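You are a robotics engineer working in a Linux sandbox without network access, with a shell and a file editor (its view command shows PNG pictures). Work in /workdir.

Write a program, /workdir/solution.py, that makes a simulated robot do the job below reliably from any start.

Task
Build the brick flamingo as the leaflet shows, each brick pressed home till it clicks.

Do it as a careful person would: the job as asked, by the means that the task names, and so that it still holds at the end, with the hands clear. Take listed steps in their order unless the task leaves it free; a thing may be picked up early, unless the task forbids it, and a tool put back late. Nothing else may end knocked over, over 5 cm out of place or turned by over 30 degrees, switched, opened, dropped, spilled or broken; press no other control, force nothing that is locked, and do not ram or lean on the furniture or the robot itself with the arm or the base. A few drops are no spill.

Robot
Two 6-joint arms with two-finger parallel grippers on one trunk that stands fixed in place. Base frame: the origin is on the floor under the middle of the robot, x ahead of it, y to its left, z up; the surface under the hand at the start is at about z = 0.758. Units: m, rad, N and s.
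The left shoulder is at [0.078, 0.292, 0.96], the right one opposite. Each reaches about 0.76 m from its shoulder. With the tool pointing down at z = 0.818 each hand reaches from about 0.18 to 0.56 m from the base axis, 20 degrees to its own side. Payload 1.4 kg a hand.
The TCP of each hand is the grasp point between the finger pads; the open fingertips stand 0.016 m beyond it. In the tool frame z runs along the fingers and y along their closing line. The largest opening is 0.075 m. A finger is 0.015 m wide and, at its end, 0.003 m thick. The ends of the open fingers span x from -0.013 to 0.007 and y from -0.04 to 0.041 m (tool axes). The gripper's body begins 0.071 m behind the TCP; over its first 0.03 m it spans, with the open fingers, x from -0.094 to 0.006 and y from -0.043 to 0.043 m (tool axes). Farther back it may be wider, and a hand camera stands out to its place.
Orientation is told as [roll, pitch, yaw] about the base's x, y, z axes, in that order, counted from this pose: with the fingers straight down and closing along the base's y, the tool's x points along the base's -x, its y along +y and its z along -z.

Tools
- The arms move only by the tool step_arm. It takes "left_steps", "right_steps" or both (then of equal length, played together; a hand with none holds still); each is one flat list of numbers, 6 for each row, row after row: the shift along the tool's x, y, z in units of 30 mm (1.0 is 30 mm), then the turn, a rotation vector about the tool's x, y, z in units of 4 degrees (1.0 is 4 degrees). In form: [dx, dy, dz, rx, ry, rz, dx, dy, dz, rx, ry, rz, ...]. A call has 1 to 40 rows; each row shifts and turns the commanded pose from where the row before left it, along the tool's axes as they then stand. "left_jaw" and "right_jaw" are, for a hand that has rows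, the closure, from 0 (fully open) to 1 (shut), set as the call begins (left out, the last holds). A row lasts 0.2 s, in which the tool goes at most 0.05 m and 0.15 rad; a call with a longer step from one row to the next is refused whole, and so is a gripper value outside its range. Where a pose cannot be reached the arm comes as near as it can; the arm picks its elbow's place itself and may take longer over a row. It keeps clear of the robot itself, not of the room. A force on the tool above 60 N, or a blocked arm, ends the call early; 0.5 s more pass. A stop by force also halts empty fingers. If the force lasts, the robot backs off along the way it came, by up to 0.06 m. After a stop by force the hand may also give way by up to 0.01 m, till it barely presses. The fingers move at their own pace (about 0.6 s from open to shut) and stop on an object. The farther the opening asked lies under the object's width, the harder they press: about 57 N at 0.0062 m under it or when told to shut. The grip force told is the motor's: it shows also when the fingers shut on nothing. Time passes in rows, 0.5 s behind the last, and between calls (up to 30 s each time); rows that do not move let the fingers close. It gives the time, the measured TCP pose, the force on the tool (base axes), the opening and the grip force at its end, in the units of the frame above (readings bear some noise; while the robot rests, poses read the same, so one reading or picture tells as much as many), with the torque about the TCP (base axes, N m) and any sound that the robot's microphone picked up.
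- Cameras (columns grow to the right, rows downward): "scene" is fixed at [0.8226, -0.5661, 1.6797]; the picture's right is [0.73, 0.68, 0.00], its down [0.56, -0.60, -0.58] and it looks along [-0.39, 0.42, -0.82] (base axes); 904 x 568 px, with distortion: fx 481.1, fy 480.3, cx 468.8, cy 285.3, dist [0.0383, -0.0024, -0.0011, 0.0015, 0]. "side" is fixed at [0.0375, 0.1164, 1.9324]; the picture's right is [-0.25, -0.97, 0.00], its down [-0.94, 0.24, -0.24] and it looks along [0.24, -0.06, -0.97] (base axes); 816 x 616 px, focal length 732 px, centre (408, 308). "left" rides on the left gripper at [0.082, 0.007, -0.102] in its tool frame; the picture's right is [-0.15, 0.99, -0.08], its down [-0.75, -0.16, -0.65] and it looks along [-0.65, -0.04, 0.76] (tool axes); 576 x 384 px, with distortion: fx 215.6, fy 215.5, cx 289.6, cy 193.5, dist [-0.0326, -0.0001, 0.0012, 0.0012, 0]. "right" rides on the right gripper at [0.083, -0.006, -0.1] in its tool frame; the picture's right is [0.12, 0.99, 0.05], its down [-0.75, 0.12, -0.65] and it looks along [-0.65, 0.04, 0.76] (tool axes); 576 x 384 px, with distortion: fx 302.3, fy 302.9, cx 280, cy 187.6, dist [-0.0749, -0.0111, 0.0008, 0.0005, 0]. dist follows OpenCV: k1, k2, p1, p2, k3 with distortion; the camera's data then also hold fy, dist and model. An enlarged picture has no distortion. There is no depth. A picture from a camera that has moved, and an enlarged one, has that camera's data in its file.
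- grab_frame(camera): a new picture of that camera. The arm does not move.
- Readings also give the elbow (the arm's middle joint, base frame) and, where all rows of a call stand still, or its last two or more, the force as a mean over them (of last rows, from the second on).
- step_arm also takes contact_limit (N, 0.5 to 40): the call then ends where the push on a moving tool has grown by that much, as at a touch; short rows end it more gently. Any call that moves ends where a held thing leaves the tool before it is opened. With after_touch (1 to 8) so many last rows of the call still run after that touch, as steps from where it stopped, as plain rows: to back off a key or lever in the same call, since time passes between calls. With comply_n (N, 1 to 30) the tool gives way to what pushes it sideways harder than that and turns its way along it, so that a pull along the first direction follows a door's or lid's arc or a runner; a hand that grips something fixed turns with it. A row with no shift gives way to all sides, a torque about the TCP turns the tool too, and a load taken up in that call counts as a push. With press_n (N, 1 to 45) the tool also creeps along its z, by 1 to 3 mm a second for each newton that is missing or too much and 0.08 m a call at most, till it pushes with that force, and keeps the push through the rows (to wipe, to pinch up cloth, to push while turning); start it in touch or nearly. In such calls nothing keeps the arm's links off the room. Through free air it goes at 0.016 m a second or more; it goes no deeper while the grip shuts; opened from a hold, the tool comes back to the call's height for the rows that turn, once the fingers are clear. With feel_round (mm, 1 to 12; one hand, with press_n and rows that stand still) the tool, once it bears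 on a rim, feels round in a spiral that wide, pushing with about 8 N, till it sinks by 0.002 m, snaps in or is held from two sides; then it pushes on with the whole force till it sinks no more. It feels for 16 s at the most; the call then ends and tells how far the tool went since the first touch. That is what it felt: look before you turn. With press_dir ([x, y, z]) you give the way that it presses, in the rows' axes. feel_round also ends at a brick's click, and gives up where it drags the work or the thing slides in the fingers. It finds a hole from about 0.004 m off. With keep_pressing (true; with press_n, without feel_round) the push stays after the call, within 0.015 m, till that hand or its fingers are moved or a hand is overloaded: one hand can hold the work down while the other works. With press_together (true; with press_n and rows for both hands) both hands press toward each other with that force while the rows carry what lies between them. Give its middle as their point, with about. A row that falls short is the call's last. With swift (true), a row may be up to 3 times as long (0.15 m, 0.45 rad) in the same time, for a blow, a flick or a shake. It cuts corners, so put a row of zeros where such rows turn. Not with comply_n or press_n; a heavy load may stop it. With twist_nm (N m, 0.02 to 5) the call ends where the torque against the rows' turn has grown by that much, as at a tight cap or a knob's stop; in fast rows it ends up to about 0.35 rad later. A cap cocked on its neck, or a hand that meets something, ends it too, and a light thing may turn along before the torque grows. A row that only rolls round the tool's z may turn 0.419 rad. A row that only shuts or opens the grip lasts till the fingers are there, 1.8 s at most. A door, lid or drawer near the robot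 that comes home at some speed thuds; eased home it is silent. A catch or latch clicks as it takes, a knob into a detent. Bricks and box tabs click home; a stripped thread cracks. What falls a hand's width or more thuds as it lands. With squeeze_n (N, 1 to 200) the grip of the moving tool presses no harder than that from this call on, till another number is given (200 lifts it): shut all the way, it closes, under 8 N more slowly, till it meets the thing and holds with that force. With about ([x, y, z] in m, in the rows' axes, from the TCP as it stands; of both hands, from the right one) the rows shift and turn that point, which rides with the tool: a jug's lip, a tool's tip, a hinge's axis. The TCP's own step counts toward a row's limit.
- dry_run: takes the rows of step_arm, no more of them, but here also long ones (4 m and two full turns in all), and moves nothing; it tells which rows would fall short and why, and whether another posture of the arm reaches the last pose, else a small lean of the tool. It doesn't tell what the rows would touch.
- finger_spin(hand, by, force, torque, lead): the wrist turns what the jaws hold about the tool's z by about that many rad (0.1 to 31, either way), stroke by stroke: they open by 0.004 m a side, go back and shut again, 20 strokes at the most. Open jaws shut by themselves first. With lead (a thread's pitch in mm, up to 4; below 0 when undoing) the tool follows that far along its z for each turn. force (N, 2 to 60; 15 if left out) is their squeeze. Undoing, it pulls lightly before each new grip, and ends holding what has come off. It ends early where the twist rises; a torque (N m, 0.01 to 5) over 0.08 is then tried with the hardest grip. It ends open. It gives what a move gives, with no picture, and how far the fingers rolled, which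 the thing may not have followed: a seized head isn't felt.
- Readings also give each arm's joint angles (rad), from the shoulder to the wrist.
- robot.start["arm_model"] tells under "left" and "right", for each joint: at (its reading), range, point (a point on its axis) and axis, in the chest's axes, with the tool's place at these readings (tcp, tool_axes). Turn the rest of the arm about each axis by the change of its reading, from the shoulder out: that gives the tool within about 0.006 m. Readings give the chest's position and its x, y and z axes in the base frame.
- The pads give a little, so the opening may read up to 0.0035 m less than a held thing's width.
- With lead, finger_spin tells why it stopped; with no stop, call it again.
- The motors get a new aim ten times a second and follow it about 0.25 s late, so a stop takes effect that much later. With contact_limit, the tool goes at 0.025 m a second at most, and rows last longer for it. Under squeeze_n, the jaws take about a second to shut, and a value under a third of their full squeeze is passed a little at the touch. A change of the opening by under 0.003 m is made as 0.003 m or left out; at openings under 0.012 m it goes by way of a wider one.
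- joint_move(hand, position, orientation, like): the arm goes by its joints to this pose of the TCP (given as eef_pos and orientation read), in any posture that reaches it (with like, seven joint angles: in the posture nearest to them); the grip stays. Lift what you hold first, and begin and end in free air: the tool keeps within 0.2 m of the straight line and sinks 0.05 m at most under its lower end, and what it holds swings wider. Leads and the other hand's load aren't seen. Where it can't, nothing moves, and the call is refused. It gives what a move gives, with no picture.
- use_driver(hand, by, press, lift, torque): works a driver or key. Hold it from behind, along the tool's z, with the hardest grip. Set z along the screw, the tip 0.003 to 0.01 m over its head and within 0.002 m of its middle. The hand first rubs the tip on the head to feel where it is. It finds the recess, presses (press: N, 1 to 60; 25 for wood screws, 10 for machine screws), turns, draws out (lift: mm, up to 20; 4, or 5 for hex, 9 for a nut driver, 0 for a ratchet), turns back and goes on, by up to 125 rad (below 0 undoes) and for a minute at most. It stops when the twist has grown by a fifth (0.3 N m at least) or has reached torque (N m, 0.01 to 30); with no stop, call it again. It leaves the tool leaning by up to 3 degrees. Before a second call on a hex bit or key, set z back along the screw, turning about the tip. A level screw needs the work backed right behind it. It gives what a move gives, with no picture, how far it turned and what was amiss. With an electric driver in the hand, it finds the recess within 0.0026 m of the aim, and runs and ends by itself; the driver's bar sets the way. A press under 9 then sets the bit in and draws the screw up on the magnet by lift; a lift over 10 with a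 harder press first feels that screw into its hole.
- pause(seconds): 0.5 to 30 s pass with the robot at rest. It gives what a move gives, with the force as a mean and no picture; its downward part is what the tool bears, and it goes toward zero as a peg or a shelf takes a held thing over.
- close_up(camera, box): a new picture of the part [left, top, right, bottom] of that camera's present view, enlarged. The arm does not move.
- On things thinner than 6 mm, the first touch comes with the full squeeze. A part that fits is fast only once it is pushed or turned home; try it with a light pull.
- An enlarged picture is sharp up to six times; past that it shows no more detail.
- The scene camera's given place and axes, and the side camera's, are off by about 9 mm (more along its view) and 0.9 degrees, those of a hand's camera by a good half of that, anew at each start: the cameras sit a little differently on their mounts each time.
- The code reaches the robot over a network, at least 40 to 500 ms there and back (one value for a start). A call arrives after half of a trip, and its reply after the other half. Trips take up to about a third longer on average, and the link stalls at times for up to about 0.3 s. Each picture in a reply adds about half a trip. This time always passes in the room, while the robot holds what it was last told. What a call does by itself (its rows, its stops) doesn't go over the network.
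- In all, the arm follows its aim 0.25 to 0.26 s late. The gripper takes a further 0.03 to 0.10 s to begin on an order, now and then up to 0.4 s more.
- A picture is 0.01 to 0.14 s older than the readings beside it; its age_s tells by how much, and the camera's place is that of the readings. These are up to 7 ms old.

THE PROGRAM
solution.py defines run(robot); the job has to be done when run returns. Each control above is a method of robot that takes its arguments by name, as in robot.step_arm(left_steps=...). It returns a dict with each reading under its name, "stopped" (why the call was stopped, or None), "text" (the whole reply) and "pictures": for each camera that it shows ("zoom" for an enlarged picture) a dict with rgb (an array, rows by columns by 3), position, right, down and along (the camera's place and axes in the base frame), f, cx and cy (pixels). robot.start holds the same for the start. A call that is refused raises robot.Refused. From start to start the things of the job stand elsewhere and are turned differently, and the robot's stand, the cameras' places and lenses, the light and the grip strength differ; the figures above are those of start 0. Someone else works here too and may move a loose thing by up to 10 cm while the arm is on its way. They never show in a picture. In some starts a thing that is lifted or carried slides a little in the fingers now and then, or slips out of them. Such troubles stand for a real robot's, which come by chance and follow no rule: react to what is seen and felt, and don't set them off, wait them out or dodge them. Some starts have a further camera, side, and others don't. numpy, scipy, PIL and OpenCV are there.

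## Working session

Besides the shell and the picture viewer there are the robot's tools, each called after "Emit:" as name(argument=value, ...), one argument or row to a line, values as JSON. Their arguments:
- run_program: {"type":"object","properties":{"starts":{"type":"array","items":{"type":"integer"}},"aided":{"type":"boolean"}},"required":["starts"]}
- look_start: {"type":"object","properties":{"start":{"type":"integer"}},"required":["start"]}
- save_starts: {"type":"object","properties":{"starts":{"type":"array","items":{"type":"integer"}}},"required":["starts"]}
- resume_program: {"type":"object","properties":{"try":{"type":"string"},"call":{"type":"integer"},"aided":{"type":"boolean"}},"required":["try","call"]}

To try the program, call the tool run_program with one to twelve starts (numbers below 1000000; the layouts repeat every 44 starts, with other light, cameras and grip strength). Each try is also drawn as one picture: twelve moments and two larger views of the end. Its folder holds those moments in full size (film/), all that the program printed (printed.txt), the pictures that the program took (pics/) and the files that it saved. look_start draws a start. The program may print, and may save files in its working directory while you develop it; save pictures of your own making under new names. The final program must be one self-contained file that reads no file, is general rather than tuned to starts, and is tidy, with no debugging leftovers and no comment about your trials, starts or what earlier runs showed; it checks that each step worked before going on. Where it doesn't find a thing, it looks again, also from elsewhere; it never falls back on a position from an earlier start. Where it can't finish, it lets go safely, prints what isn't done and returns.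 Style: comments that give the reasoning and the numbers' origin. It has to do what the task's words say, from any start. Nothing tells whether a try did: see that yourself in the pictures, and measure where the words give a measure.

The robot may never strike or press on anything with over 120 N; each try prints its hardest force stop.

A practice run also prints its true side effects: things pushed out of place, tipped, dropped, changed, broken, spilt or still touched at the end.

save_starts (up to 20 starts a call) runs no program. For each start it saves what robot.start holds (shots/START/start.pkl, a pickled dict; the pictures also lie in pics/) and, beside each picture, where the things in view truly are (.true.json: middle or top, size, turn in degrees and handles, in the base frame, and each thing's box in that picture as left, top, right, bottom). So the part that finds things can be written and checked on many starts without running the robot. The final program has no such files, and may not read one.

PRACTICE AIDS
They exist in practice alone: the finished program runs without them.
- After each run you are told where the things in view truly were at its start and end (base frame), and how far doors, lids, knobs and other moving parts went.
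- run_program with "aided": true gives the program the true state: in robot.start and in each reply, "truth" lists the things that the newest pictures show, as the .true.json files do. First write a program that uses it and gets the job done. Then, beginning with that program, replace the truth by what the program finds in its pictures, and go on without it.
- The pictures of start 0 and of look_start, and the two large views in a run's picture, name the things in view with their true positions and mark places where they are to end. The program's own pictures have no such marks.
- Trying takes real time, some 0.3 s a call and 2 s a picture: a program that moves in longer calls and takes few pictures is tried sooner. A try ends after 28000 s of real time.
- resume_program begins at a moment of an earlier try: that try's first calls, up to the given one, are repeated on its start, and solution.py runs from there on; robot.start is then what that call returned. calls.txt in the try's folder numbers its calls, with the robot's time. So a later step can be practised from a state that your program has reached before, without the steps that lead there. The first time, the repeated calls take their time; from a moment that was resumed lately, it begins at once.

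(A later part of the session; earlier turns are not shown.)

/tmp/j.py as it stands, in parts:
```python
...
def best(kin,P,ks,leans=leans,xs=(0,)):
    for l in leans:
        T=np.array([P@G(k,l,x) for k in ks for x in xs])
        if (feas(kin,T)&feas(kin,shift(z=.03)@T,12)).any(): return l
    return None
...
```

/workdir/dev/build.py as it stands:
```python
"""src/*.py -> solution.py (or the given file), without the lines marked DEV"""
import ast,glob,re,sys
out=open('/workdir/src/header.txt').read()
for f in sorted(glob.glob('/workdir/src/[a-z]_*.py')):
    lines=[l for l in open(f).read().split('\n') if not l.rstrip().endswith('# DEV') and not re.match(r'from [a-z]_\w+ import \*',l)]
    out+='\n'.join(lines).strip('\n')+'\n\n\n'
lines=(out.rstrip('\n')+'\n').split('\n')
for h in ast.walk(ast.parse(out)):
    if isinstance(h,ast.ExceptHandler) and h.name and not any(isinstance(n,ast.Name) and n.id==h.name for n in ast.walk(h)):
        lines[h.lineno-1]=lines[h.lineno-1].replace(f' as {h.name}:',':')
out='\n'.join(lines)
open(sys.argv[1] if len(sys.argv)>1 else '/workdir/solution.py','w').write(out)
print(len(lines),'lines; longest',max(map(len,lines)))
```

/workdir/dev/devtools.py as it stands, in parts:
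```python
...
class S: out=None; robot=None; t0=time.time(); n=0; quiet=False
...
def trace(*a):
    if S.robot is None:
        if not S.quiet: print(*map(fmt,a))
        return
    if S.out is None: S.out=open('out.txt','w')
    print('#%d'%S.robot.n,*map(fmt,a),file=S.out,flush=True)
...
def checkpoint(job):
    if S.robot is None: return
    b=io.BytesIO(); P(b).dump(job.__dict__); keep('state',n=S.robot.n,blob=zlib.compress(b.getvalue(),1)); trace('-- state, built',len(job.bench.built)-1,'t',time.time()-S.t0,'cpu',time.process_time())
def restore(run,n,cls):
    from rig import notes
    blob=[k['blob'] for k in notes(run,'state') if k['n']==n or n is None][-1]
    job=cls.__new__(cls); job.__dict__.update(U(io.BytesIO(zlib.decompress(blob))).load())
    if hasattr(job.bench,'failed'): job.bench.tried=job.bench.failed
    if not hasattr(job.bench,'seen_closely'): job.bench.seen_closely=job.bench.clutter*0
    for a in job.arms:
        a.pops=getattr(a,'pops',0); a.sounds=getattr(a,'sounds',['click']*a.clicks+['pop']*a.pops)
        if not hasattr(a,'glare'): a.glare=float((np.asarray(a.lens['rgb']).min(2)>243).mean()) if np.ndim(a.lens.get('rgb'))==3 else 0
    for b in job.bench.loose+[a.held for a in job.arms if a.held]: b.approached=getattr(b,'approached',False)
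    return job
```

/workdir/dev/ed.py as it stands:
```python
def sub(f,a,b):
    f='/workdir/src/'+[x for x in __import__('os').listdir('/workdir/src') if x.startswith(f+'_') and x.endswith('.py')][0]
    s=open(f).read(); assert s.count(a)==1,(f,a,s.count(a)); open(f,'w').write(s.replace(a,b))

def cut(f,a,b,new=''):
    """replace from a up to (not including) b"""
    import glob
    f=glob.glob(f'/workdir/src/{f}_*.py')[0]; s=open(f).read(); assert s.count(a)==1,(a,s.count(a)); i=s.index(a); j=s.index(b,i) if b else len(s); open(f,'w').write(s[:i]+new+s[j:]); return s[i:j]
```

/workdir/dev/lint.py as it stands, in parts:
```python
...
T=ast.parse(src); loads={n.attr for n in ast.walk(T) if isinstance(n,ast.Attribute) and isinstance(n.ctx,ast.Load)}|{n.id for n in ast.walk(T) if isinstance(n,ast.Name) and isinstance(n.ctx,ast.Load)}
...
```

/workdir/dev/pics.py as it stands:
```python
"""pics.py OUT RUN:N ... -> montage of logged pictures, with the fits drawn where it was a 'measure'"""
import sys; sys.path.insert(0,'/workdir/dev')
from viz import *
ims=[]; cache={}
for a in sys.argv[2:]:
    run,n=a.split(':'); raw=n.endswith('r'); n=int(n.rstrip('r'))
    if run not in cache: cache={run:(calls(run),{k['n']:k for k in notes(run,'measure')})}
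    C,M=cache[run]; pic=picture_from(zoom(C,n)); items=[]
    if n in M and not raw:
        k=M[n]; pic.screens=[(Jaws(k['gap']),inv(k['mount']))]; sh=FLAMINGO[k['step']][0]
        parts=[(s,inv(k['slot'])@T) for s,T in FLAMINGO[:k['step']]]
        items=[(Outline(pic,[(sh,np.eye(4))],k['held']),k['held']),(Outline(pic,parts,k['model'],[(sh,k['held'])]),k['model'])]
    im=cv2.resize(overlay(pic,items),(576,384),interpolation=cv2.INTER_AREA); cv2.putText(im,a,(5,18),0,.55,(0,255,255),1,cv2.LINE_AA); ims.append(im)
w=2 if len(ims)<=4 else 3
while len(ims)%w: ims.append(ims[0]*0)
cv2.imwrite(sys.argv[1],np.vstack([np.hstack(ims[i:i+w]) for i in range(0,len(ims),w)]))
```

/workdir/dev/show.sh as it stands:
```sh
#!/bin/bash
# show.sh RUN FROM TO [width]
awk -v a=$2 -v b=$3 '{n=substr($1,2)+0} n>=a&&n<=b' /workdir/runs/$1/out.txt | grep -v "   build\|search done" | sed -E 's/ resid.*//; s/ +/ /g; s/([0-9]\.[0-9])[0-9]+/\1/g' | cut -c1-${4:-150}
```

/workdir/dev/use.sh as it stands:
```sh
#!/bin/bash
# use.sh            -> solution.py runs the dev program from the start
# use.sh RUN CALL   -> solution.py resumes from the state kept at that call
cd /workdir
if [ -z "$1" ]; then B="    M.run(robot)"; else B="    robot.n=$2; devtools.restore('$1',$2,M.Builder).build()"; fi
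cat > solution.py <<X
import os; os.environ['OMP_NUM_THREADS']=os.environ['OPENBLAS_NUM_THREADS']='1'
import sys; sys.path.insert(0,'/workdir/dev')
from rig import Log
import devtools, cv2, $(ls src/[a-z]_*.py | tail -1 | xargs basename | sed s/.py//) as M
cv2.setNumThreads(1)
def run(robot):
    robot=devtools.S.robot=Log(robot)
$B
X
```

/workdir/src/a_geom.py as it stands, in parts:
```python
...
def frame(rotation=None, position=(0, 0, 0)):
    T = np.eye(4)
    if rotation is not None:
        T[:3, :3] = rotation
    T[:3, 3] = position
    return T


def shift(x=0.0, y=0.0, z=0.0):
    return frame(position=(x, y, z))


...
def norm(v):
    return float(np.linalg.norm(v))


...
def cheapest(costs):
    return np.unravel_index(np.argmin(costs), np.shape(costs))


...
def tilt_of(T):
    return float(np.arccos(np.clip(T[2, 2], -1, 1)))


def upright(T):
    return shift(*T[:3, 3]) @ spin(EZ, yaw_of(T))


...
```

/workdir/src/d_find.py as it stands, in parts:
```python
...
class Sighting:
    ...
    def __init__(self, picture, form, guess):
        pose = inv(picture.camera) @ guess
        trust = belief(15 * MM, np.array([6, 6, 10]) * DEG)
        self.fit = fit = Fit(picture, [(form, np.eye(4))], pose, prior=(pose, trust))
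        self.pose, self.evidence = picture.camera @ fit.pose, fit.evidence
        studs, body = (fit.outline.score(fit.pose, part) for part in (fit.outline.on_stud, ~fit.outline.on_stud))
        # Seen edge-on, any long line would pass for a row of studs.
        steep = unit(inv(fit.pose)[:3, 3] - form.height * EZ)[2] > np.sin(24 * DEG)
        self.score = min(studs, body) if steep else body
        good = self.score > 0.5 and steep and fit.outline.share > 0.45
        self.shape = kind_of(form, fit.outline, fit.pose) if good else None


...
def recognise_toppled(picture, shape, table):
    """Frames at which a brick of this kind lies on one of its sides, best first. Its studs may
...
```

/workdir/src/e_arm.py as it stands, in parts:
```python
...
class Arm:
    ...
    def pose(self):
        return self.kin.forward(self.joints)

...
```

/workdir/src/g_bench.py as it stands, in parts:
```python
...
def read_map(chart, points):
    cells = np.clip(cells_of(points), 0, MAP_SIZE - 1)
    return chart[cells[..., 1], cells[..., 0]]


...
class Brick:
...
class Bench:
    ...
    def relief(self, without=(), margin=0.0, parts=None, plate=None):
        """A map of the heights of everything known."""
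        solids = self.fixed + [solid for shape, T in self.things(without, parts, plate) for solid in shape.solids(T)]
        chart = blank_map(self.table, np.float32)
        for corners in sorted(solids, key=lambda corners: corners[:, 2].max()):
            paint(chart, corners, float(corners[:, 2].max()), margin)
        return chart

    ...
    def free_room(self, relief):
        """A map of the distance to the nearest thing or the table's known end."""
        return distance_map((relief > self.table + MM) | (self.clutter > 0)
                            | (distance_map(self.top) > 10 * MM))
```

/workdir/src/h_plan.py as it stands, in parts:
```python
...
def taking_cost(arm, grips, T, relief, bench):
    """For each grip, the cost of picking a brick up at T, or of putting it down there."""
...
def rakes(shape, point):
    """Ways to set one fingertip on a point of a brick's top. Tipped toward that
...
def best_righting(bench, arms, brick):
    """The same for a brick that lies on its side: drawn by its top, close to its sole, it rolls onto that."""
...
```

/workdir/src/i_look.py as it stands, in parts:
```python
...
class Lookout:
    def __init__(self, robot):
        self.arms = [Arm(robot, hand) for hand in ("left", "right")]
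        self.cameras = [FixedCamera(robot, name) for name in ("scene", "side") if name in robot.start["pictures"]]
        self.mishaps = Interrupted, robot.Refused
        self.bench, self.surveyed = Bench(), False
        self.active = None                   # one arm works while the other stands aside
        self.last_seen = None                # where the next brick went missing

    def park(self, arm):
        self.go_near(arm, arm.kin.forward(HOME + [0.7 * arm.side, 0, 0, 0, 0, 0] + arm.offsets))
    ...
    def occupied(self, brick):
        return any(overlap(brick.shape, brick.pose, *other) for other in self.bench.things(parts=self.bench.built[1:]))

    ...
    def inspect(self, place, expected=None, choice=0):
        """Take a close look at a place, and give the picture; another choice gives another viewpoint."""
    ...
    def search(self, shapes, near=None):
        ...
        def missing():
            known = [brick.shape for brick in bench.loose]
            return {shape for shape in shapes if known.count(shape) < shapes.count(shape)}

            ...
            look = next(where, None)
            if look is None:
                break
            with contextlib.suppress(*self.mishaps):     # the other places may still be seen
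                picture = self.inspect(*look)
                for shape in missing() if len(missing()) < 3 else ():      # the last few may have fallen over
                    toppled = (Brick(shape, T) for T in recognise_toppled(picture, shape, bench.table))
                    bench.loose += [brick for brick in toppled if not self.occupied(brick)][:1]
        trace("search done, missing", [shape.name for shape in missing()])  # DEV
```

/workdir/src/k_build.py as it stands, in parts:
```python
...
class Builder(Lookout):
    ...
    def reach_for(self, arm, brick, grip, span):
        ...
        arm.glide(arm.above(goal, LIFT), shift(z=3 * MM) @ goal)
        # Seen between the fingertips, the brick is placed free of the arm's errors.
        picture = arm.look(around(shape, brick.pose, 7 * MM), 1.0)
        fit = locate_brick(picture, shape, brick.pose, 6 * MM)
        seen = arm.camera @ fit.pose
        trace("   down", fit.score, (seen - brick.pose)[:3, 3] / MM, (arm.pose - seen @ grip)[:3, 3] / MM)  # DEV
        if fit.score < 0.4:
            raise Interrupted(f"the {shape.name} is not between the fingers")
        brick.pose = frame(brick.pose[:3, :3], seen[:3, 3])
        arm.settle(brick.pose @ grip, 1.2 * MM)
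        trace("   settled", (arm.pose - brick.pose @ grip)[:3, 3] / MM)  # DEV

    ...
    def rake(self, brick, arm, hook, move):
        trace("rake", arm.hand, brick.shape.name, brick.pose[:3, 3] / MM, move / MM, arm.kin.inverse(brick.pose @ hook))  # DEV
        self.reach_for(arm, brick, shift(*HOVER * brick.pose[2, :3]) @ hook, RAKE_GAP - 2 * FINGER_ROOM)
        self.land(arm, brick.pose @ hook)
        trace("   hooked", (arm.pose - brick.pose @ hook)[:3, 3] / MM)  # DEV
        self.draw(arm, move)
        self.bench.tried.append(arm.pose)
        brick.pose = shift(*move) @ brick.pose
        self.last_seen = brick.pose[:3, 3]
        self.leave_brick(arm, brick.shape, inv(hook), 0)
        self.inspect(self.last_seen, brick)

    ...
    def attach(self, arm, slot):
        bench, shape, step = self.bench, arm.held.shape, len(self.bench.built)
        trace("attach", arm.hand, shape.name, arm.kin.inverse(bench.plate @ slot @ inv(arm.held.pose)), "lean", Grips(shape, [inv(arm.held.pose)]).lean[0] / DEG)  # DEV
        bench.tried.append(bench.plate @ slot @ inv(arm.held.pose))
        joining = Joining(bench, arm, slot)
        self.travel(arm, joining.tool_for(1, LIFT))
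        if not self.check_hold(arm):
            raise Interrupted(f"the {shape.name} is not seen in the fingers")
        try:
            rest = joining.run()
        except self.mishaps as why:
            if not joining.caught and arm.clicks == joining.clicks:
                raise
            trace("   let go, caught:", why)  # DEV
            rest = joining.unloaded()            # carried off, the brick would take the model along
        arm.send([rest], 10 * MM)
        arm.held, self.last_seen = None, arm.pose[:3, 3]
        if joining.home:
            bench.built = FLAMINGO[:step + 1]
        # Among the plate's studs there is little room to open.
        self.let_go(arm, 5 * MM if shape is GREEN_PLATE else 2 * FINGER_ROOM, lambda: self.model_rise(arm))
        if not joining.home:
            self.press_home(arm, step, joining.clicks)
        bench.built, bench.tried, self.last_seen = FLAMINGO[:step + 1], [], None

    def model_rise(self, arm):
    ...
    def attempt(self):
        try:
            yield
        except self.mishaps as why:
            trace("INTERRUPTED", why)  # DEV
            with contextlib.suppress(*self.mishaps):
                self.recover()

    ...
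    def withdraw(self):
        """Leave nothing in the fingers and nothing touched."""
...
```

```bash
cd /workdir && diff -ru bak/src_055 src -x __pycache__ | grep '^[+-]' | cut -c1-170; ls runs | tail -3; cat solution.py
```

```text
--- bak/src_055/d_find.py	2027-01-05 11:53:45.106224654 +0000
+++ src/d_find.py	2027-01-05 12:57:12.920946043 +0000
+def oddness(colour, tint, brightness):
+    """How unlike the named colour these pixels are, with their brightness against the surroundings."""
+    hue, saturation, _ = np.moveaxis(cv2.cvtColor(np.float32(tint) / 255, cv2.COLOR_RGB2HSV), -1, 0)
+    values = wrap(hue - 60, 360) + 60, saturation, np.log(brightness)
+    return sum(((value - usual) / spread) ** 2 for value, usual, spread in zip(values, *COLOURS[colour]))
+
+
-    hue, saturation, _ = cv2.cvtColor(np.float32([[tint]]) / 255, cv2.COLOR_RGB2HSV)[0, 0]
-    values = np.array([wrap(hue - 60, 360) + 60, saturation, np.log((rgb.mean() + 1) / (around.mean() + 1))])
-    odd = {name: np.square((values - usual) / spread).sum() for name, (usual, spread) in COLOURS.items()}
+    odd = {colour: oddness(colour, [[tint]], (rgb.mean() + 1) / (around.mean() + 1)).item() for colour in COLOURS}
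-        self.score = min(fit.outline.score(fit.pose, part) for part in (fit.outline.on_stud, ~fit.outline.on_stud))
+        studs, body = (fit.outline.score(fit.pose, part) for part in (fit.outline.on_stud, ~fit.outline.on_stud))
+        self.score = min(studs, body) if steep else body
+def recognise_toppled(picture, shape, table):
+    """Frames at which a brick of this kind lies on one of its sides, best first. Its studs may
+    not show, so it is drawn lying every which way on the patches that have its colour."""
+    rgb, parts = picture.smooth(1.5), [(shape, np.eye(4))]
+    alike = np.exp(-oddness(shape.colour, rgb, (rgb.mean(2) + 1) / (np.median(rgb.mean(2)) + 1)) / 16)
+    alike = cv2.GaussianBlur(alike, (0, 0), shape.reach / 2 * picture.f / (picture.camera[2, 3] - table))
+    peaks = np.argwhere((alike > 0.2) & (alike == cv2.dilate(alike, np.ones((21, 21)))))
+    sides = spin(EY, np.pi / 2) @ spin(EZ, np.arange(0, 360 / shape.symmetry, 30 if shape.form == "round" else 90) * DEG)
+    fits = []
+    for peak in sorted(peaks, key=lambda peak: -alike[tuple(peak)])[:3]:
+        place, slid = on_level(picture, peak[::-1], table + PITCH), []
+        for heading, side in itertools.product(spin(EZ, np.arange(0, 360, 10) * DEG), sides @ shift(*-shape.middle)):
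+            pose = inv(picture.camera) @ shift(*place[:2], table - apply(side, shape.corners)[:, 2].min()) @ heading @ side
+            slid.append(Outline(picture, parts, pose, most=200).slide(pose, shape.reach / 2, 3))
+        fits += [locate(picture, parts, picture.camera @ pose, MM) for _, pose in sorted(slid, key=lambda option: -option[0])[:6]]
+    trace("   toppled?", shape.name, len(peaks), [(fit.score, fit.evidence, fit.outline.share) for fit in fits if fit.score > 0.45])  # DEV
+    return [picture.camera @ fit.pose for fit in sorted(fits, key=lambda fit: -fit.evidence)
+            if fit.score > 0.7 and fit.outline.share > 0.8 and abs(tilt_of(picture.camera @ fit.pose) - np.pi / 2) < 12 * DEG]
+
+
--- bak/src_055/h_plan.py	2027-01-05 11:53:45.106089984 +0000
+++ src/h_plan.py	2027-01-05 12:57:12.921317233 +0000
-    """Ways to set one fingertip among a brick's studs. Tipped toward that
+    """Ways to set one fingertip on a point of a brick's top. Tipped toward that
-    hook = shift(*point, shape.height + MM)
+    hook = shift(*point + MM * EZ)
-        ahead = (inv(brick.pose) @ heading)[:2, 0]
+        push = (inv(brick.pose) @ heading)[:3, :3] @ (EX - EZ)
+        ahead = push[:2] / -push[2]
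-        hooks = rakes(shape, point)
+        hooks = rakes(shape, np.r_[point, shape.height])
+def best_righting(bench, arms, brick):
+    """The same for a brick that lies on its side: drawn by its top, close to its sole, it rolls onto that."""
+    heights, studs_way = apply(brick.pose, brick.shape.corners)[:, 2], unit(brick.pose[:3, 2] * [1, 1, 0])
+    foot, hooks = shift(*brick.pose[:2, 3], heights.min()), rakes(brick.shape, np.ptp(heights) * (EZ + studs_way / 4) - 3 * MM * EZ)
+    costs = np.array([taking_cost(arm, hooks, foot, bench.relief([brick]), bench) for arm in arms])
+    costs += 8 * np.maximum(hooks.frames[:, :3, 2] @ -studs_way, 0)      # the studs would rise against that finger
+    which, index = cheapest(costs)
+    stroke = arms[which], inv(brick.pose) @ foot @ hooks.frames[index], -35 * MM * studs_way - 4 * MM * EZ
+    return stroke if np.isfinite(costs.min()) else None
+
+
--- bak/src_055/i_look.py	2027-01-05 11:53:45.106110624 +0000
+++ src/i_look.py	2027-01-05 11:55:04.993603604 +0000
-        return cut_off
+        return picture, cut_off
-        """Take a close look at a place; another choice gives another viewpoint."""
+        """Take a close look at a place, and give the picture; another choice gives another viewpoint."""
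-        if len(poses):
-            self.go_near(arm, poses[-1], WIDEST)
-            for aside in self.study(arm, place, expected):
-                self.study(arm, aside)
+        if not len(poses):
+            raise Interrupted("the place cannot be seen")
+        self.go_near(arm, poses[-1], WIDEST)
+        picture, cut_off = self.study(arm, place, expected)
+        for aside in cut_off:
+            self.study(arm, aside)
+        return picture
-                self.inspect(*look)
+                picture = self.inspect(*look)
+                for shape in missing() if len(missing()) < 3 else ():      # the last few may have fallen over
+                    toppled = (Brick(shape, T) for T in recognise_toppled(picture, shape, bench.table))
+                    bench.loose += [brick for brick in toppled if not self.occupied(brick)][:1]
--- bak/src_055/k_build.py	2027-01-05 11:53:45.106168064 +0000
+++ src/k_build.py	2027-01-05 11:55:04.986282738 +0000
-        self.reach_for(arm, brick, shift(z=HOVER) @ hook, RAKE_GAP - 2 * FINGER_ROOM)
+        self.reach_for(arm, brick, shift(*HOVER * brick.pose[2, :3]) @ hook, RAKE_GAP - 2 * FINGER_ROOM)
-        raking = best_rake(bench, self.arms, route.brick)
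+        raking = (best_righting if tilt_of(route.brick.pose) > 60 * DEG else best_rake)(bench, self.arms, route.brick)
055_start83
056_start295
057_start295
import os; os.environ['OMP_NUM_THREADS']=os.environ['OPENBLAS_NUM_THREADS']='1'
import sys; sys.path.insert(0,'/workdir/dev')
from rig import Log
import devtools, cv2, k_build as M
cv2.setNumThreads(1)
def run(robot):
    robot=devtools.S.robot=Log(robot)
    robot.n=427; devtools.restore('055_start295',427,M.Builder).build()
```

```bash
cd /workdir && cat > dev/topple.py <<'E'
"""practice only: knock bricks over with a fingertip, then let the program right them"""
from k_build import *
import devtools
def topple(j,brick):
    bench,shape=j.bench,brick.shape; relief=bench.relief([brick]); room=bench.free_room(relief); best=(np.inf,)
    for way in (EX,-EX,EY,-EY):
        if shape.half@np.abs(way[:2])>17*MM or shape.form=='slope' and way[0]>0: continue
        studs=shape.studs.centres; point=np.clip(studs.mean(0)+9*MM*way[:2],studs.min(0),studs.max(0))+1*MM*way[:2]
        hooks=rakes(shape,np.r_[point,shape.height]); move=brick.pose[:3,:3]@way*32*MM-2*MM*EZ
        costs=np.array([taking_cost(a,hooks,brick.pose,relief,bench) for a in j.arms])+8*np.maximum(hooks.frames[:,:3,2]@way,0)
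        costs+=0.2/(read_map(room,brick.pose[:3,3]+move)+.002)
        w,i=cheapest(costs); best=min(best,(costs.min(),j.arms[w],hooks.frames[i],move),key=lambda o:o[0])
    j.rake(brick,*best[1:])
def test(j,places):
    for xy in places:
        brick=min(j.bench.loose,key=lambda b:norm(b.pose[:2,3]-np.array(xy)*MM)); shape=brick.shape; log=[]
        shapes=[b.shape for b in j.bench.loose]; j.bench.tried=[]
        for k in range(6):
            devtools.checkpoint(j)
            with j.attempt():
                if k==0: topple(j,brick)
                else:
                    r=best_righting(j.bench,j.arms,brick)
                    if r is None: log.append('none'); break
                    j.rake(brick,*r)
            at=brick.pose[:3,3].copy()
            for step,choice in ((0,0),(0,1),(0,2)):
                if [b.shape for b in j.bench.loose].count(shape)>=shapes.count(shape): break
                pic=j.inspect(np.r_[at[:2],j.bench.table],None,choice)
                if [b.shape for b in j.bench.loose].count(shape)>=shapes.count(shape): break
                j.bench.loose+=[b for b in (Brick(shape,T) for T in recognise_toppled(pic,shape,j.bench.table)) if not j.occupied(b)][:1]
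            if [b.shape for b in j.bench.loose].count(shape)<shapes.count(shape): log.append('lost #%d'%devtools.S.robot.n); break
            brick=min((b for b in j.bench.loose if b.shape is shape),key=lambda b:norm(b.pose[:3,3]-at))
            log.append('#%d tilt %.0f off %.0f'%(devtools.S.robot.n,tilt_of(brick.pose)/DEG,norm((brick.pose[:3,3]-at)[:2])/MM))
            if tilt_of(brick.pose)<60*DEG: break
        print(shape.name,log)
    j.withdraw()
E
dev/use.sh 055_start295 107; sed -i "s/^    robot.n=107; devtools.restore(\(.*\)).build()/    robot.n=107; import topple; topple.test(devtools.restore(\1),[(364,279),(337,71),(444,52),(292,616),(371,541),(489,317),(275,184)])/" solution.py; tail -2 solution.py
```

```text
    robot=devtools.S.robot=Log(robot)
    robot.n=107; import topple; topple.test(devtools.restore('055_start295',107,M.Builder),[(364,279),(337,71),(444,52),(292,616),(371,541),(489,317),(275,184)])
```

Emit:
resume_program(
  try="055_start295",
  call=107,
)

```text
start 295: the program ran to its end; ended at 490 s after 248 calls; force stops 0; side effects: none; picture: runs/058_start295/film.png
truly, at the start (base frame, m): light blue base plate middle [0.415, 0.169, 0.756], turned -76.0 degrees; light green two-by-two building plate middle [0.39, 0.456, 0.761], turned 134.0 degrees; orange round brick middle [0.224, 0.625, 0.762], turned 56.0 degrees; orange round brick middle [0.374, 0.54, 0.767], turned 51.0 degrees; orange round brick middle [0.49, -0.295, 0.762], turned 162.0 degrees; orange round brick middle [0.443, 0.053, 0.762], turned 115.0 degrees; pink two-by-six brick middle [0.487, 0.316, 0.762], turned -175.0 degrees; pink two-by-four brick middle [0.553, 0.068, 0.762], turned 136.0 degrees; white two-by-two sloped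 brick middle [0.365, 0.279, 0.762], turned -19.0 degrees; pink round brick middle [0.532, 0.522, 0.762], turned 76.0 degrees; red two-by-two sloped brick middle [0.614, -0.042, 0.765], turned -72.0 degrees; pink round brick middle [0.502, -0.207, 0.767], turned 13.0 degrees; pink two-by-three brick middle [0.338, 0.071, 0.762], turned 16.0 degrees; white one-by-two brick middle [0.291, 0.618, 0.762], turned -111.0 degrees; black two-by-two sloped brick middle [0.274, 0.184, 0.762], turned -86.0 degrees; pink two-by-two building plate middle [0.575, -0.203, 0.761], turned -80.0 degrees
truly, at the end (base frame, m): light blue base plate middle [0.415, 0.169, 0.756], turned -76.0 degrees; light green two-by-two building plate middle [0.39, 0.456, 0.761], turned 134.0 degrees; orange round brick middle [0.224, 0.625, 0.762], turned 56.0 degrees; orange round brick middle [0.373, 0.541, 0.767], turned 55.0 degrees; orange round brick middle [0.49, -0.295, 0.762], turned 162.0 degrees; orange round brick middle [0.351, 0.021, 0.766], turned -28.0 degrees; pink two-by-six brick middle [0.491, 0.289, 0.762], turned -175.0 degrees; pink two-by-four brick middle [0.553, 0.068, 0.762], turned 136.0 degrees; white two-by-two sloped brick middle [0.367, 0.276, 0.762], turned -18.0 degrees; pink round brick middle [0.532, 0.522, 0.762], turned 76.0 degrees; red two-by-two sloped brick middle [0.614, -0.042, 0.765], turned -72.0 degrees; pink round brick middle [0.502, -0.207, 0.767], turned 13.0 degrees; pink two-by-three brick middle [0.328, 0.095, 0.762], turned 17.0 degrees; white one-by-two brick middle [0.266, 0.614, 0.762], turned -126.0 degrees; black two-by-two sloped brick middle [0.293, 0.183, 0.766], turned -83.0 degrees; pink two-by-two building plate middle [0.575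, -0.203, 0.761], turned -80.0 degrees
white slope ['#122 tilt 90 off 16', '#154 tilt 0 off 0']
pink 2x3 brick ['#169 tilt 0 off 0']
orange round brick ['#186 tilt 92 off 6', '#202 tilt 115 off 0', '#223 tilt 140 off 0', '#229 tilt 79 off 110', '#235 tilt 73 off 0', '#241 tilt 80 off 65']
white 1x2 brick ['#254 tilt 0 off 0']
orange round brick ['#274 tilt 90 off 16', '#287 tilt 0 off 0']
pink 2x6 brick ['#305 tilt 0 off 0']
black slope ['#323 tilt 87 off 14', '#343 tilt 90 off 90', '#353 tilt 91 off 64', 'none']
```

```bash
cd /workdir && dev/show.sh 058_start295 107 400 150 | grep -v -e "-- state\|settled\|left brick" | head -130
```

```text
#107 rake left white slope [364 279 752] [-30 10 -2.0] [0.1 0.3 0.7 -1.3 -0.2 0.9]
#109 again white slope 0.7 True [3.5 -2.5 -0.9] 0.3 ((white slope 152)) 152
#111 down 0.9 [-0.1 0.2 -0.8] [-1.8 0.1 1.5]
#113 hooked [-1.7 0.7 2.9]
#120 again white slope 0.0 False [16 2.2 -34] 4.6 () -25
#122 toppled? white slope 8 ((0.9 128 1) (0.8 77.7 1) (0.6 56.3 1) (0.6 46.3 1) (0.5 41.4 1) (0.8 77.7 1))
#122 rake left white slope [352 281 768] [33 -11 -4.0] [0.0 0.5 0.3 -0.7 -0.3 -0.4]
#124 again white slope 1.0 False [-0.5 -0.1 -1.1] 90.2 () 130
#126 down 0.9 [0.5 1.4 -0.2] [-3.0 -0.1 2.0]
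#131 hooked [1.2 -1.0 1.9]
#136 CLINGS
#142 CLINGS
#154 again white slope 0.8 True [-19 5.3 -9.7] 0.4 ((white slope 166)) 166
#154 rake left pink 2x3 brick [337 71 751] [-9.2 31 -2.0] [-0.4 0.5 0.4 -1.2 -0.2 0.8]
#156 again pink 2x3 brick 0.9 True [2.9 -3.1 -0.2] 0.2 () 243
#158 down 1.0 [-0.3 0.7 -0.3] [-2.8 0.2 1.7]
#162 hooked [-0.4 0.2 2.6]
#169 again pink 2x3 brick 0.8 True [-2.4 -4.3 2.0] 0.6 ((pink 2x3 brick 196)) 196
#169 rake right orange round brick [444 52 751] [-29 -14 -2.0] [0.6 0.8 -0.1 -1.0 -0.0 -1.6]
#173 again orange round brick 0.7 True [-0.5 1.2 -0.8] 0.4 () 109
#175 down 0.7 [0.6 -0.8 -0.7] [-1.2 1.0 3.6]
#177 hooked [-1.1 0.4 2.7]
#184 again orange round brick 0.1 False [9.9 -1.3 -16] 10.8 () -27
#186 toppled? orange round brick 10 ((0.8 66 1) (0.8 66.4 1) (0.8 64.8 1) (0.8 66.2 1) (0.8 65.1 1) (0.8 65.1 1))
#186 rake left orange round brick [413 33 769] [-29 -20 -4.0] [-0.4 0.6 0.1 -1.1 -0.1 1.2]
#190 again orange round brick 0.6 False [2.0 -1.6 -3.6] 89.8 () 44.1
#192 down 0.6 [1.5 2.1 -0.0] [-1.5 -3.0 0.9]
#195 hooked [0.2 -1.5 2.2]
#202 again orange round brick 0.7 False [9.3 6.3 -6.1] 115 () 51.6
#202 rake right orange round brick [397 20 756] [-31 -15 -4.0] [0.6 0.8 -0.2 -0.9 0.2 -0.8]
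#206 again orange round brick 0.5 False [-2.0 -0.2 2.8] 123 () 20.5
#208 down 0.5 [-3.1 -0.3 6.9] [3.1 0.7 -5.2]
#216 hooked [-2.1 -2.6 -5.4]
#223 again orange round brick 0.4 False [-16 12 17] 140 () 14.1
#223 rake right orange round brick [344 16 778] [-31 -16 -4.0] [0.7 0.8 -0.1 -0.7 0.3 -0.3]
#225 again orange round brick 0.3 False [5.8 1.5 -6.7] 135 () -3.4
#225 INTERRUPTED the orange round brick is no longer there
#229 toppled? orange round brick 9 ((0.8 74.5 1) (0.8 74.4 1) (0.8 68.1 1) (0.8 74.2 1) (0.8 68.8 1) (0.8 71.4 1) (0.8 83.1 0.7) (0.8 40.9 0.6) (0.8 4
#229 rake left orange round brick [235 33 783] [-34 -6.0 -4.0] [-0.7 0.3 0.6 -1.2 -0.2 0.9]
#233 again orange round brick 0.4 False [1.8 8.2 23] 72.6 () 8.4
#233 hindrance -0 -0
#233 INTERRUPTED the orange round brick lies otherwise than was thought
#235 rake left orange round brick [237 41 806] [-35 -5.8 -4.0] [-0.7 0.2 0.6 -1.1 -0.2 0.9]
#237 again orange round brick 0.3 False [-13 6.4 36] 74 () -5.3
#237 INTERRUPTED the orange round brick is no longer there
#241 toppled? orange round brick 15 ((0.5 17.4 1) (0.5 20.5 1) (0.8 58.7 0.7) (0.4 8.9 0.8) (0.6 24.4 0.6) (0.5 19.3 0.6) (0.5 19.9 0.7) (0.7 43.8 1) 
#241 rake left white 1x2 brick [292 616 751] [-30 11 -2.0] [1.0 0.6 0.2 -1.1 -0.2 0.8]
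#243 again white 1x2 brick 0.8 True [0.5 0.4 0.0] 0.7 () 132
#245 down 1.0 [0.8 -0.9 -0.3] [-1.2 -1.4 2.2]
#247 hooked [-0.9 -0.2 2.5]
#254 again white 1x2 brick 0.8 True [3.6 -14 2.3] 0.7 ((white 1x2 brick 128) (orange round brick 110)) 127
#254 rake left orange round brick [371 541 755] [-20 -25 -2.0] [0.5 0.5 0.4 -1.2 0.1 -1.2]
#256 again orange round brick 0.7 True [3.6 -1.2 0.7] 0.1 () 95.3
#258 down 0.7 [0.2 -0.0 -0.9] [-2.4 -1.3 3.3]
#265 hooked [0.2 0.4 3.1]
#272 again orange round brick 0.1 False [-6.7 7.2 22] 12.1 ((green 2x2 plate 126)) -10.9
#274 toppled? orange round brick 5 ((0.7 59.2 1) (0.7 58.9 1) (0.7 59.3 1) (0.7 83.6 1) (0.7 58.6 1) (0.7 59.8 1) (0.5 26.7 1) (0.4 11.7 1) (0.5 23.3 
#274 rake left orange round brick [364 528 770] [22 27 -4.0] [0.7 0.7 0.0 -0.7 -0.3 0.1]
#276 again orange round brick 0.8 False [0.5 -0.1 0.4] 90.2 () 90.9
#278 down 0.7 [-0.4 -0.0 0.0] [-0.2 0.0 2.4]
#280 hooked [-0.4 -0.4 2.9]
#287 again orange round brick 0.8 True [-11 -14 -12] 0.5 ((orange round brick 116)) 116
#287 rake left pink 2x6 brick [489 317 751] [3.2 -32 -2.0] [-0.0 0.9 -0.4 -0.5 0.3 -0.0]
#289 again pink 2x6 brick 0.8 True [-1.3 -0.5 0.2] 0.0 () 312
#291 down 0.9 [0.5 0.1 -0.0] [0.0 -0.2 3.3]
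#298 hooked [0.6 -0.5 3.0]
#305 again pink 2x6 brick 0.8 True [-0.5 3.6 2.9] 0.1 ((pink 2x6 brick 335)) 335
#305 rake left black slope [275 184 749] [32 2.8 -2.0] [-0.3 0.4 0.5 -0.8 -0.3 -0.4]
#307 again black slope 0.7 True [-1.7 -1.5 1.6] 1.2 () 108
#309 down 0.8 [-0.8 0.1 -0.4] [-0.6 0.4 1.3]
#312 hooked [1.4 0.2 2.9]
#319 again black slope 0.0 False [3.9 1.3 22] 11.3 () -2.5
#321 toppled? black slope 7 ((0.8 32.7 0.3) (0.5 10.3 0.3) (0.5 10.5 0.3))
#323 toppled? black slope 4 ((0.9 94 1) (0.9 94 1) (0.7 51.7 1) (0.6 35.9 1) (0.5 28.4 1) (0.9 94 1) (0.4 8.4 0.5) (0.6 29.9 0.5) (0.5 18.1 0.5))
#323 rake left black slope [291 185 769] [-35 -4.3 -4.0] [-0.2 0.2 0.7 -1.2 -0.2 0.5]
#325 again black slope 0.9 False [4.3 0.1 -6.1] 91.3 () 76.7
#327 down 1.1 [-2.0 0.1 2.6] [2.3 1.4 -1.9]
#334 hooked [1.4 -0.3 2.6]
#341 again black slope 0.3 False [14 -0.1 3.5] 85.9 ((pink 2x3 brick 239)) -1.9
#343 toppled? black slope 8 ((0.4 10.5 0.8) (0.7 38.6 0.6) (0.7 41.6 0.6) (0.8 46.9 0.5) (1.0 52.5 0.5) (0.8 37.5 0.4) (1.0 52.5 0.5) (0.8 59.5 0.8) (
#343 rake right black slope [181 135 767] [-34 -9.9 -4.0] [1.1 0.7 0.0 -1.1 0.1 -1.1]
#347 again black slope 0.0 False [2.0 -4.1 1.1] 89.5 () -53.5
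#347 INTERRUPTED the black slope is no longer there
#353 toppled? black slope 5 ((0.6 29.6 0.6) (0.7 34.5 0.6) (0.6 29.7 0.6) (0.5 20.3 0.5) (0.7 60.8 0.8) (0.7 36.8 0.6) (0.7 54.9 1) (0.4 12.8 1) (0.6 
```

```bash
cd /workdir && python3 dev/pics.py /tmp/m.png 058_start295:136 058_start295:186 058_start295:192 058_start295:202 058_start295:229 058_start295:327 058_start295:339 058_start295:343 058_start295:353
```

```text
(no output)
```

View /tmp/m.png

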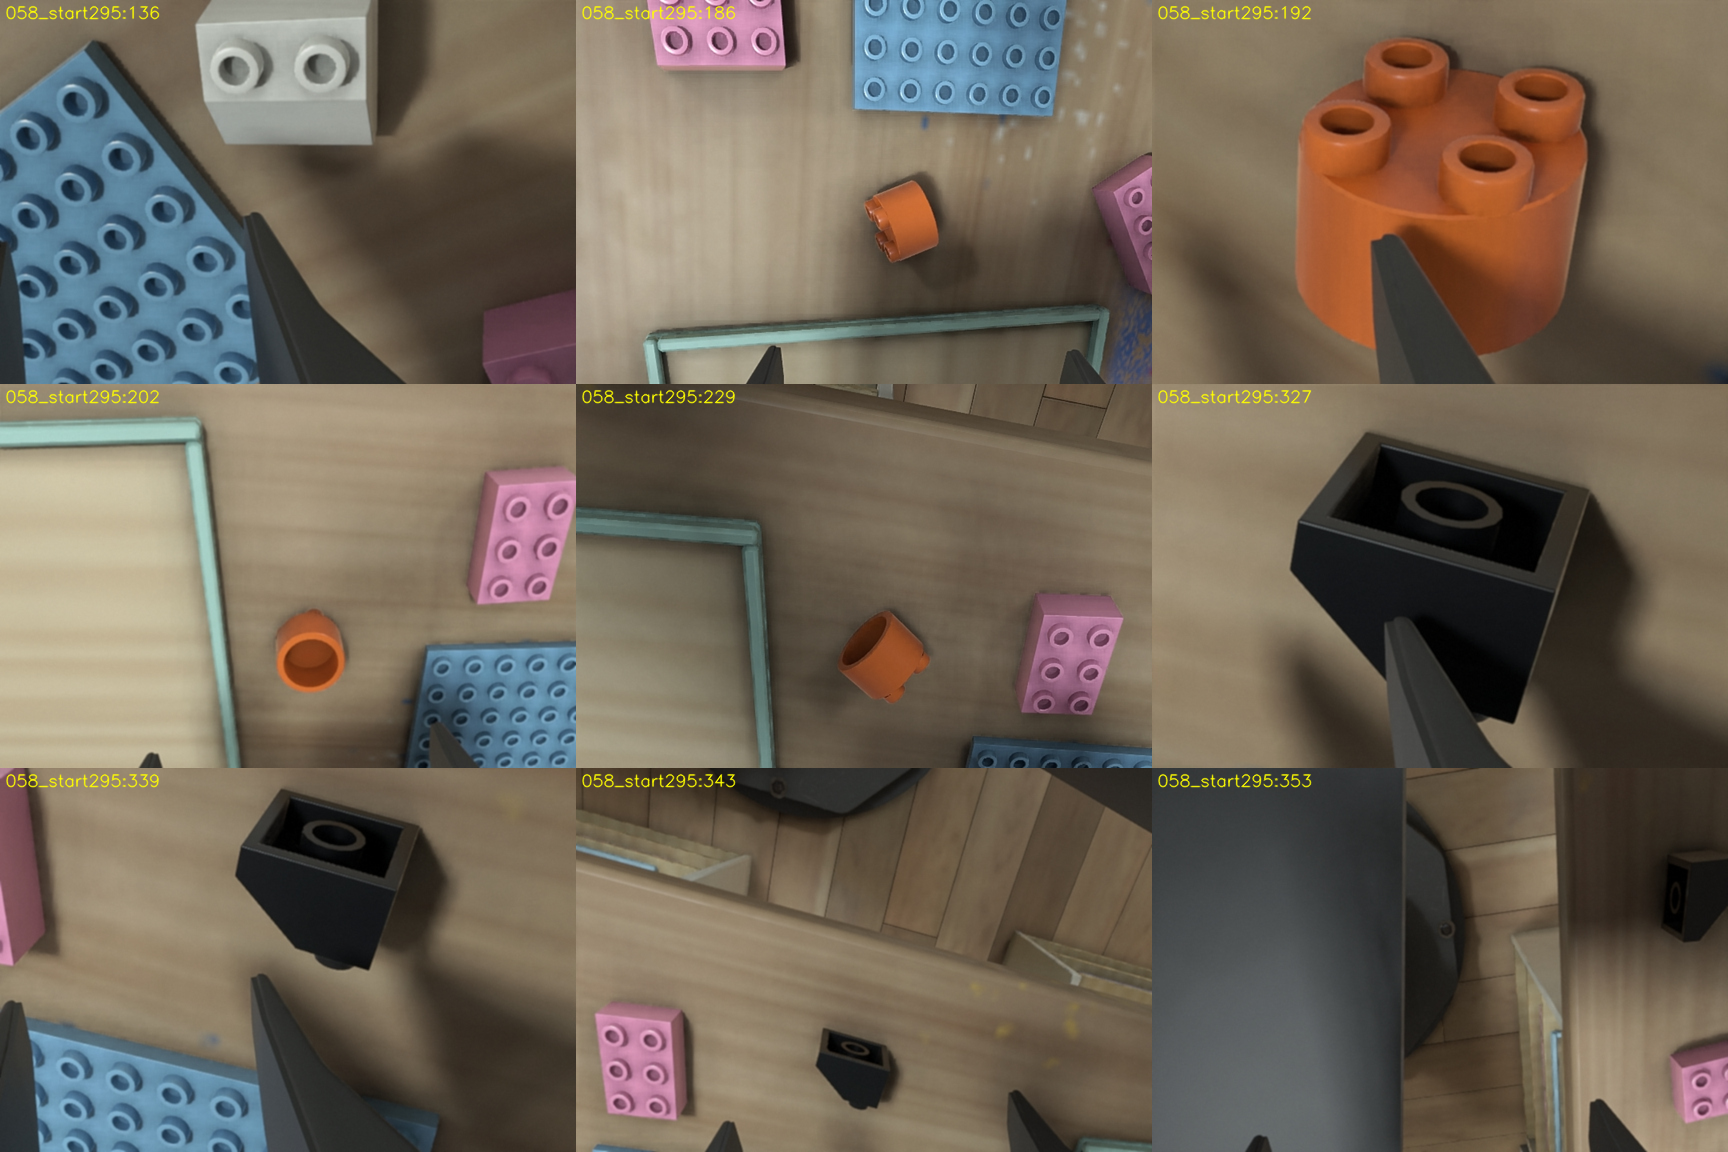

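```bash
cd /workdir && python3 - <<'E'
import sys; sys.path.insert(0,'dev')
from ed import *
cut('i','''                for shape in missing() if len(missing()) < 3''','''        trace("search done''','''                if self.handled in missing():
                    toppled = (Brick(self.handled, T) for T in recognise_toppled(picture, self.handled, bench.table)
                               if read_map(bench.top, T[:3, 3]))
                    bench.loose += [brick for brick in toppled if not self.occupied(brick)][:1]
''')
sub('i','''        self.last_seen = None                # where the next brick went missing
''','''        self.last_seen = None                # where the next brick went missing
        self.handled = None                  # the kind of brick that the fingers may have knocked over
''')
sub('k','''        brick.pose = frame(brick.pose[:3, :3], seen[:3, 3])
''','''        brick.pose, self.handled = frame(brick.pose[:3, :3], seen[:3, 3]), shape
''')
sub('k','''        bench.built, bench.tried, self.last_seen = FLAMINGO[:step + 1], [], None
''','''        bench.built, bench.tried = FLAMINGO[:step + 1], []
        self.last_seen = self.handled = None
''')
sub('k','''        brick.pose = shift(*move) @ brick.pose
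''','''        brick.pose = shift(*move) @ upright(brick.pose)
''')
sub('d','''            if fit.score > 0.7 and fit.outline.share > 0.8 and abs(tilt_of(picture.camera @ fit.pose) - np.pi / 2) < 12 * DEG]''',
'''            if fit.score > 0.7 and fit.outline.share > 0.9 and 80 * DEG < tilt_of(picture.camera @ fit.pose) < 100 * DEG]''')
sub('h','''    foot, hooks = shift(*brick.pose[:2, 3], heights.min()), rakes(brick.shape, np.ptp(heights) * (EZ + studs_way / 4) - 3 * MM * EZ)
''','''    foot = shift(*brick.pose[:2, 3], heights.min())
    hooks = rakes(brick.shape, np.ptp(heights) * (EZ + studs_way / 4) - 3 * MM * EZ)      # a little deep, for a firm hold
''')
# the stricter score stays for bricks that stand upright
sub('d','''        self.score = min(studs, body) if steep else body
''','')
sub('d','''        # Seen edge-on, any long line''','''        self.score = body if on_side(guess) else min(studs, body)
        # Seen edge-on, any long line''')
sub('a','''def upright(T):''','''def on_side(T):
    return tilt_of(T) > 60 * DEG


def upright(T):''')
sub('k','''(best_righting if tilt_of(route.brick.pose) > 60 * DEG else best_rake)''','''(best_righting if on_side(route.brick.pose) else best_rake)''')
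E
sed -i "s/^    return job/    job.handled=getattr(job,'handled',None)\n    return job/" dev/devtools.py
cp -r src bak/src_059; python3 dev/build.py && python3 dev/lint.py solution.py; grep -n -i -E "trace|DEV|debug|open\(|truth" solution.py; wc -l solution.py; cp solution.py bak/solution_059.py; python3 -c "import solution; print('ok')"
```

```text
2677 lines; longest 132
unused []
unused in edges {'eye'}
unused in fitting {'arm'}
590:    """Information matrix for standard deviations of a frame's six freedoms."""
2676 solution.py
ok
```

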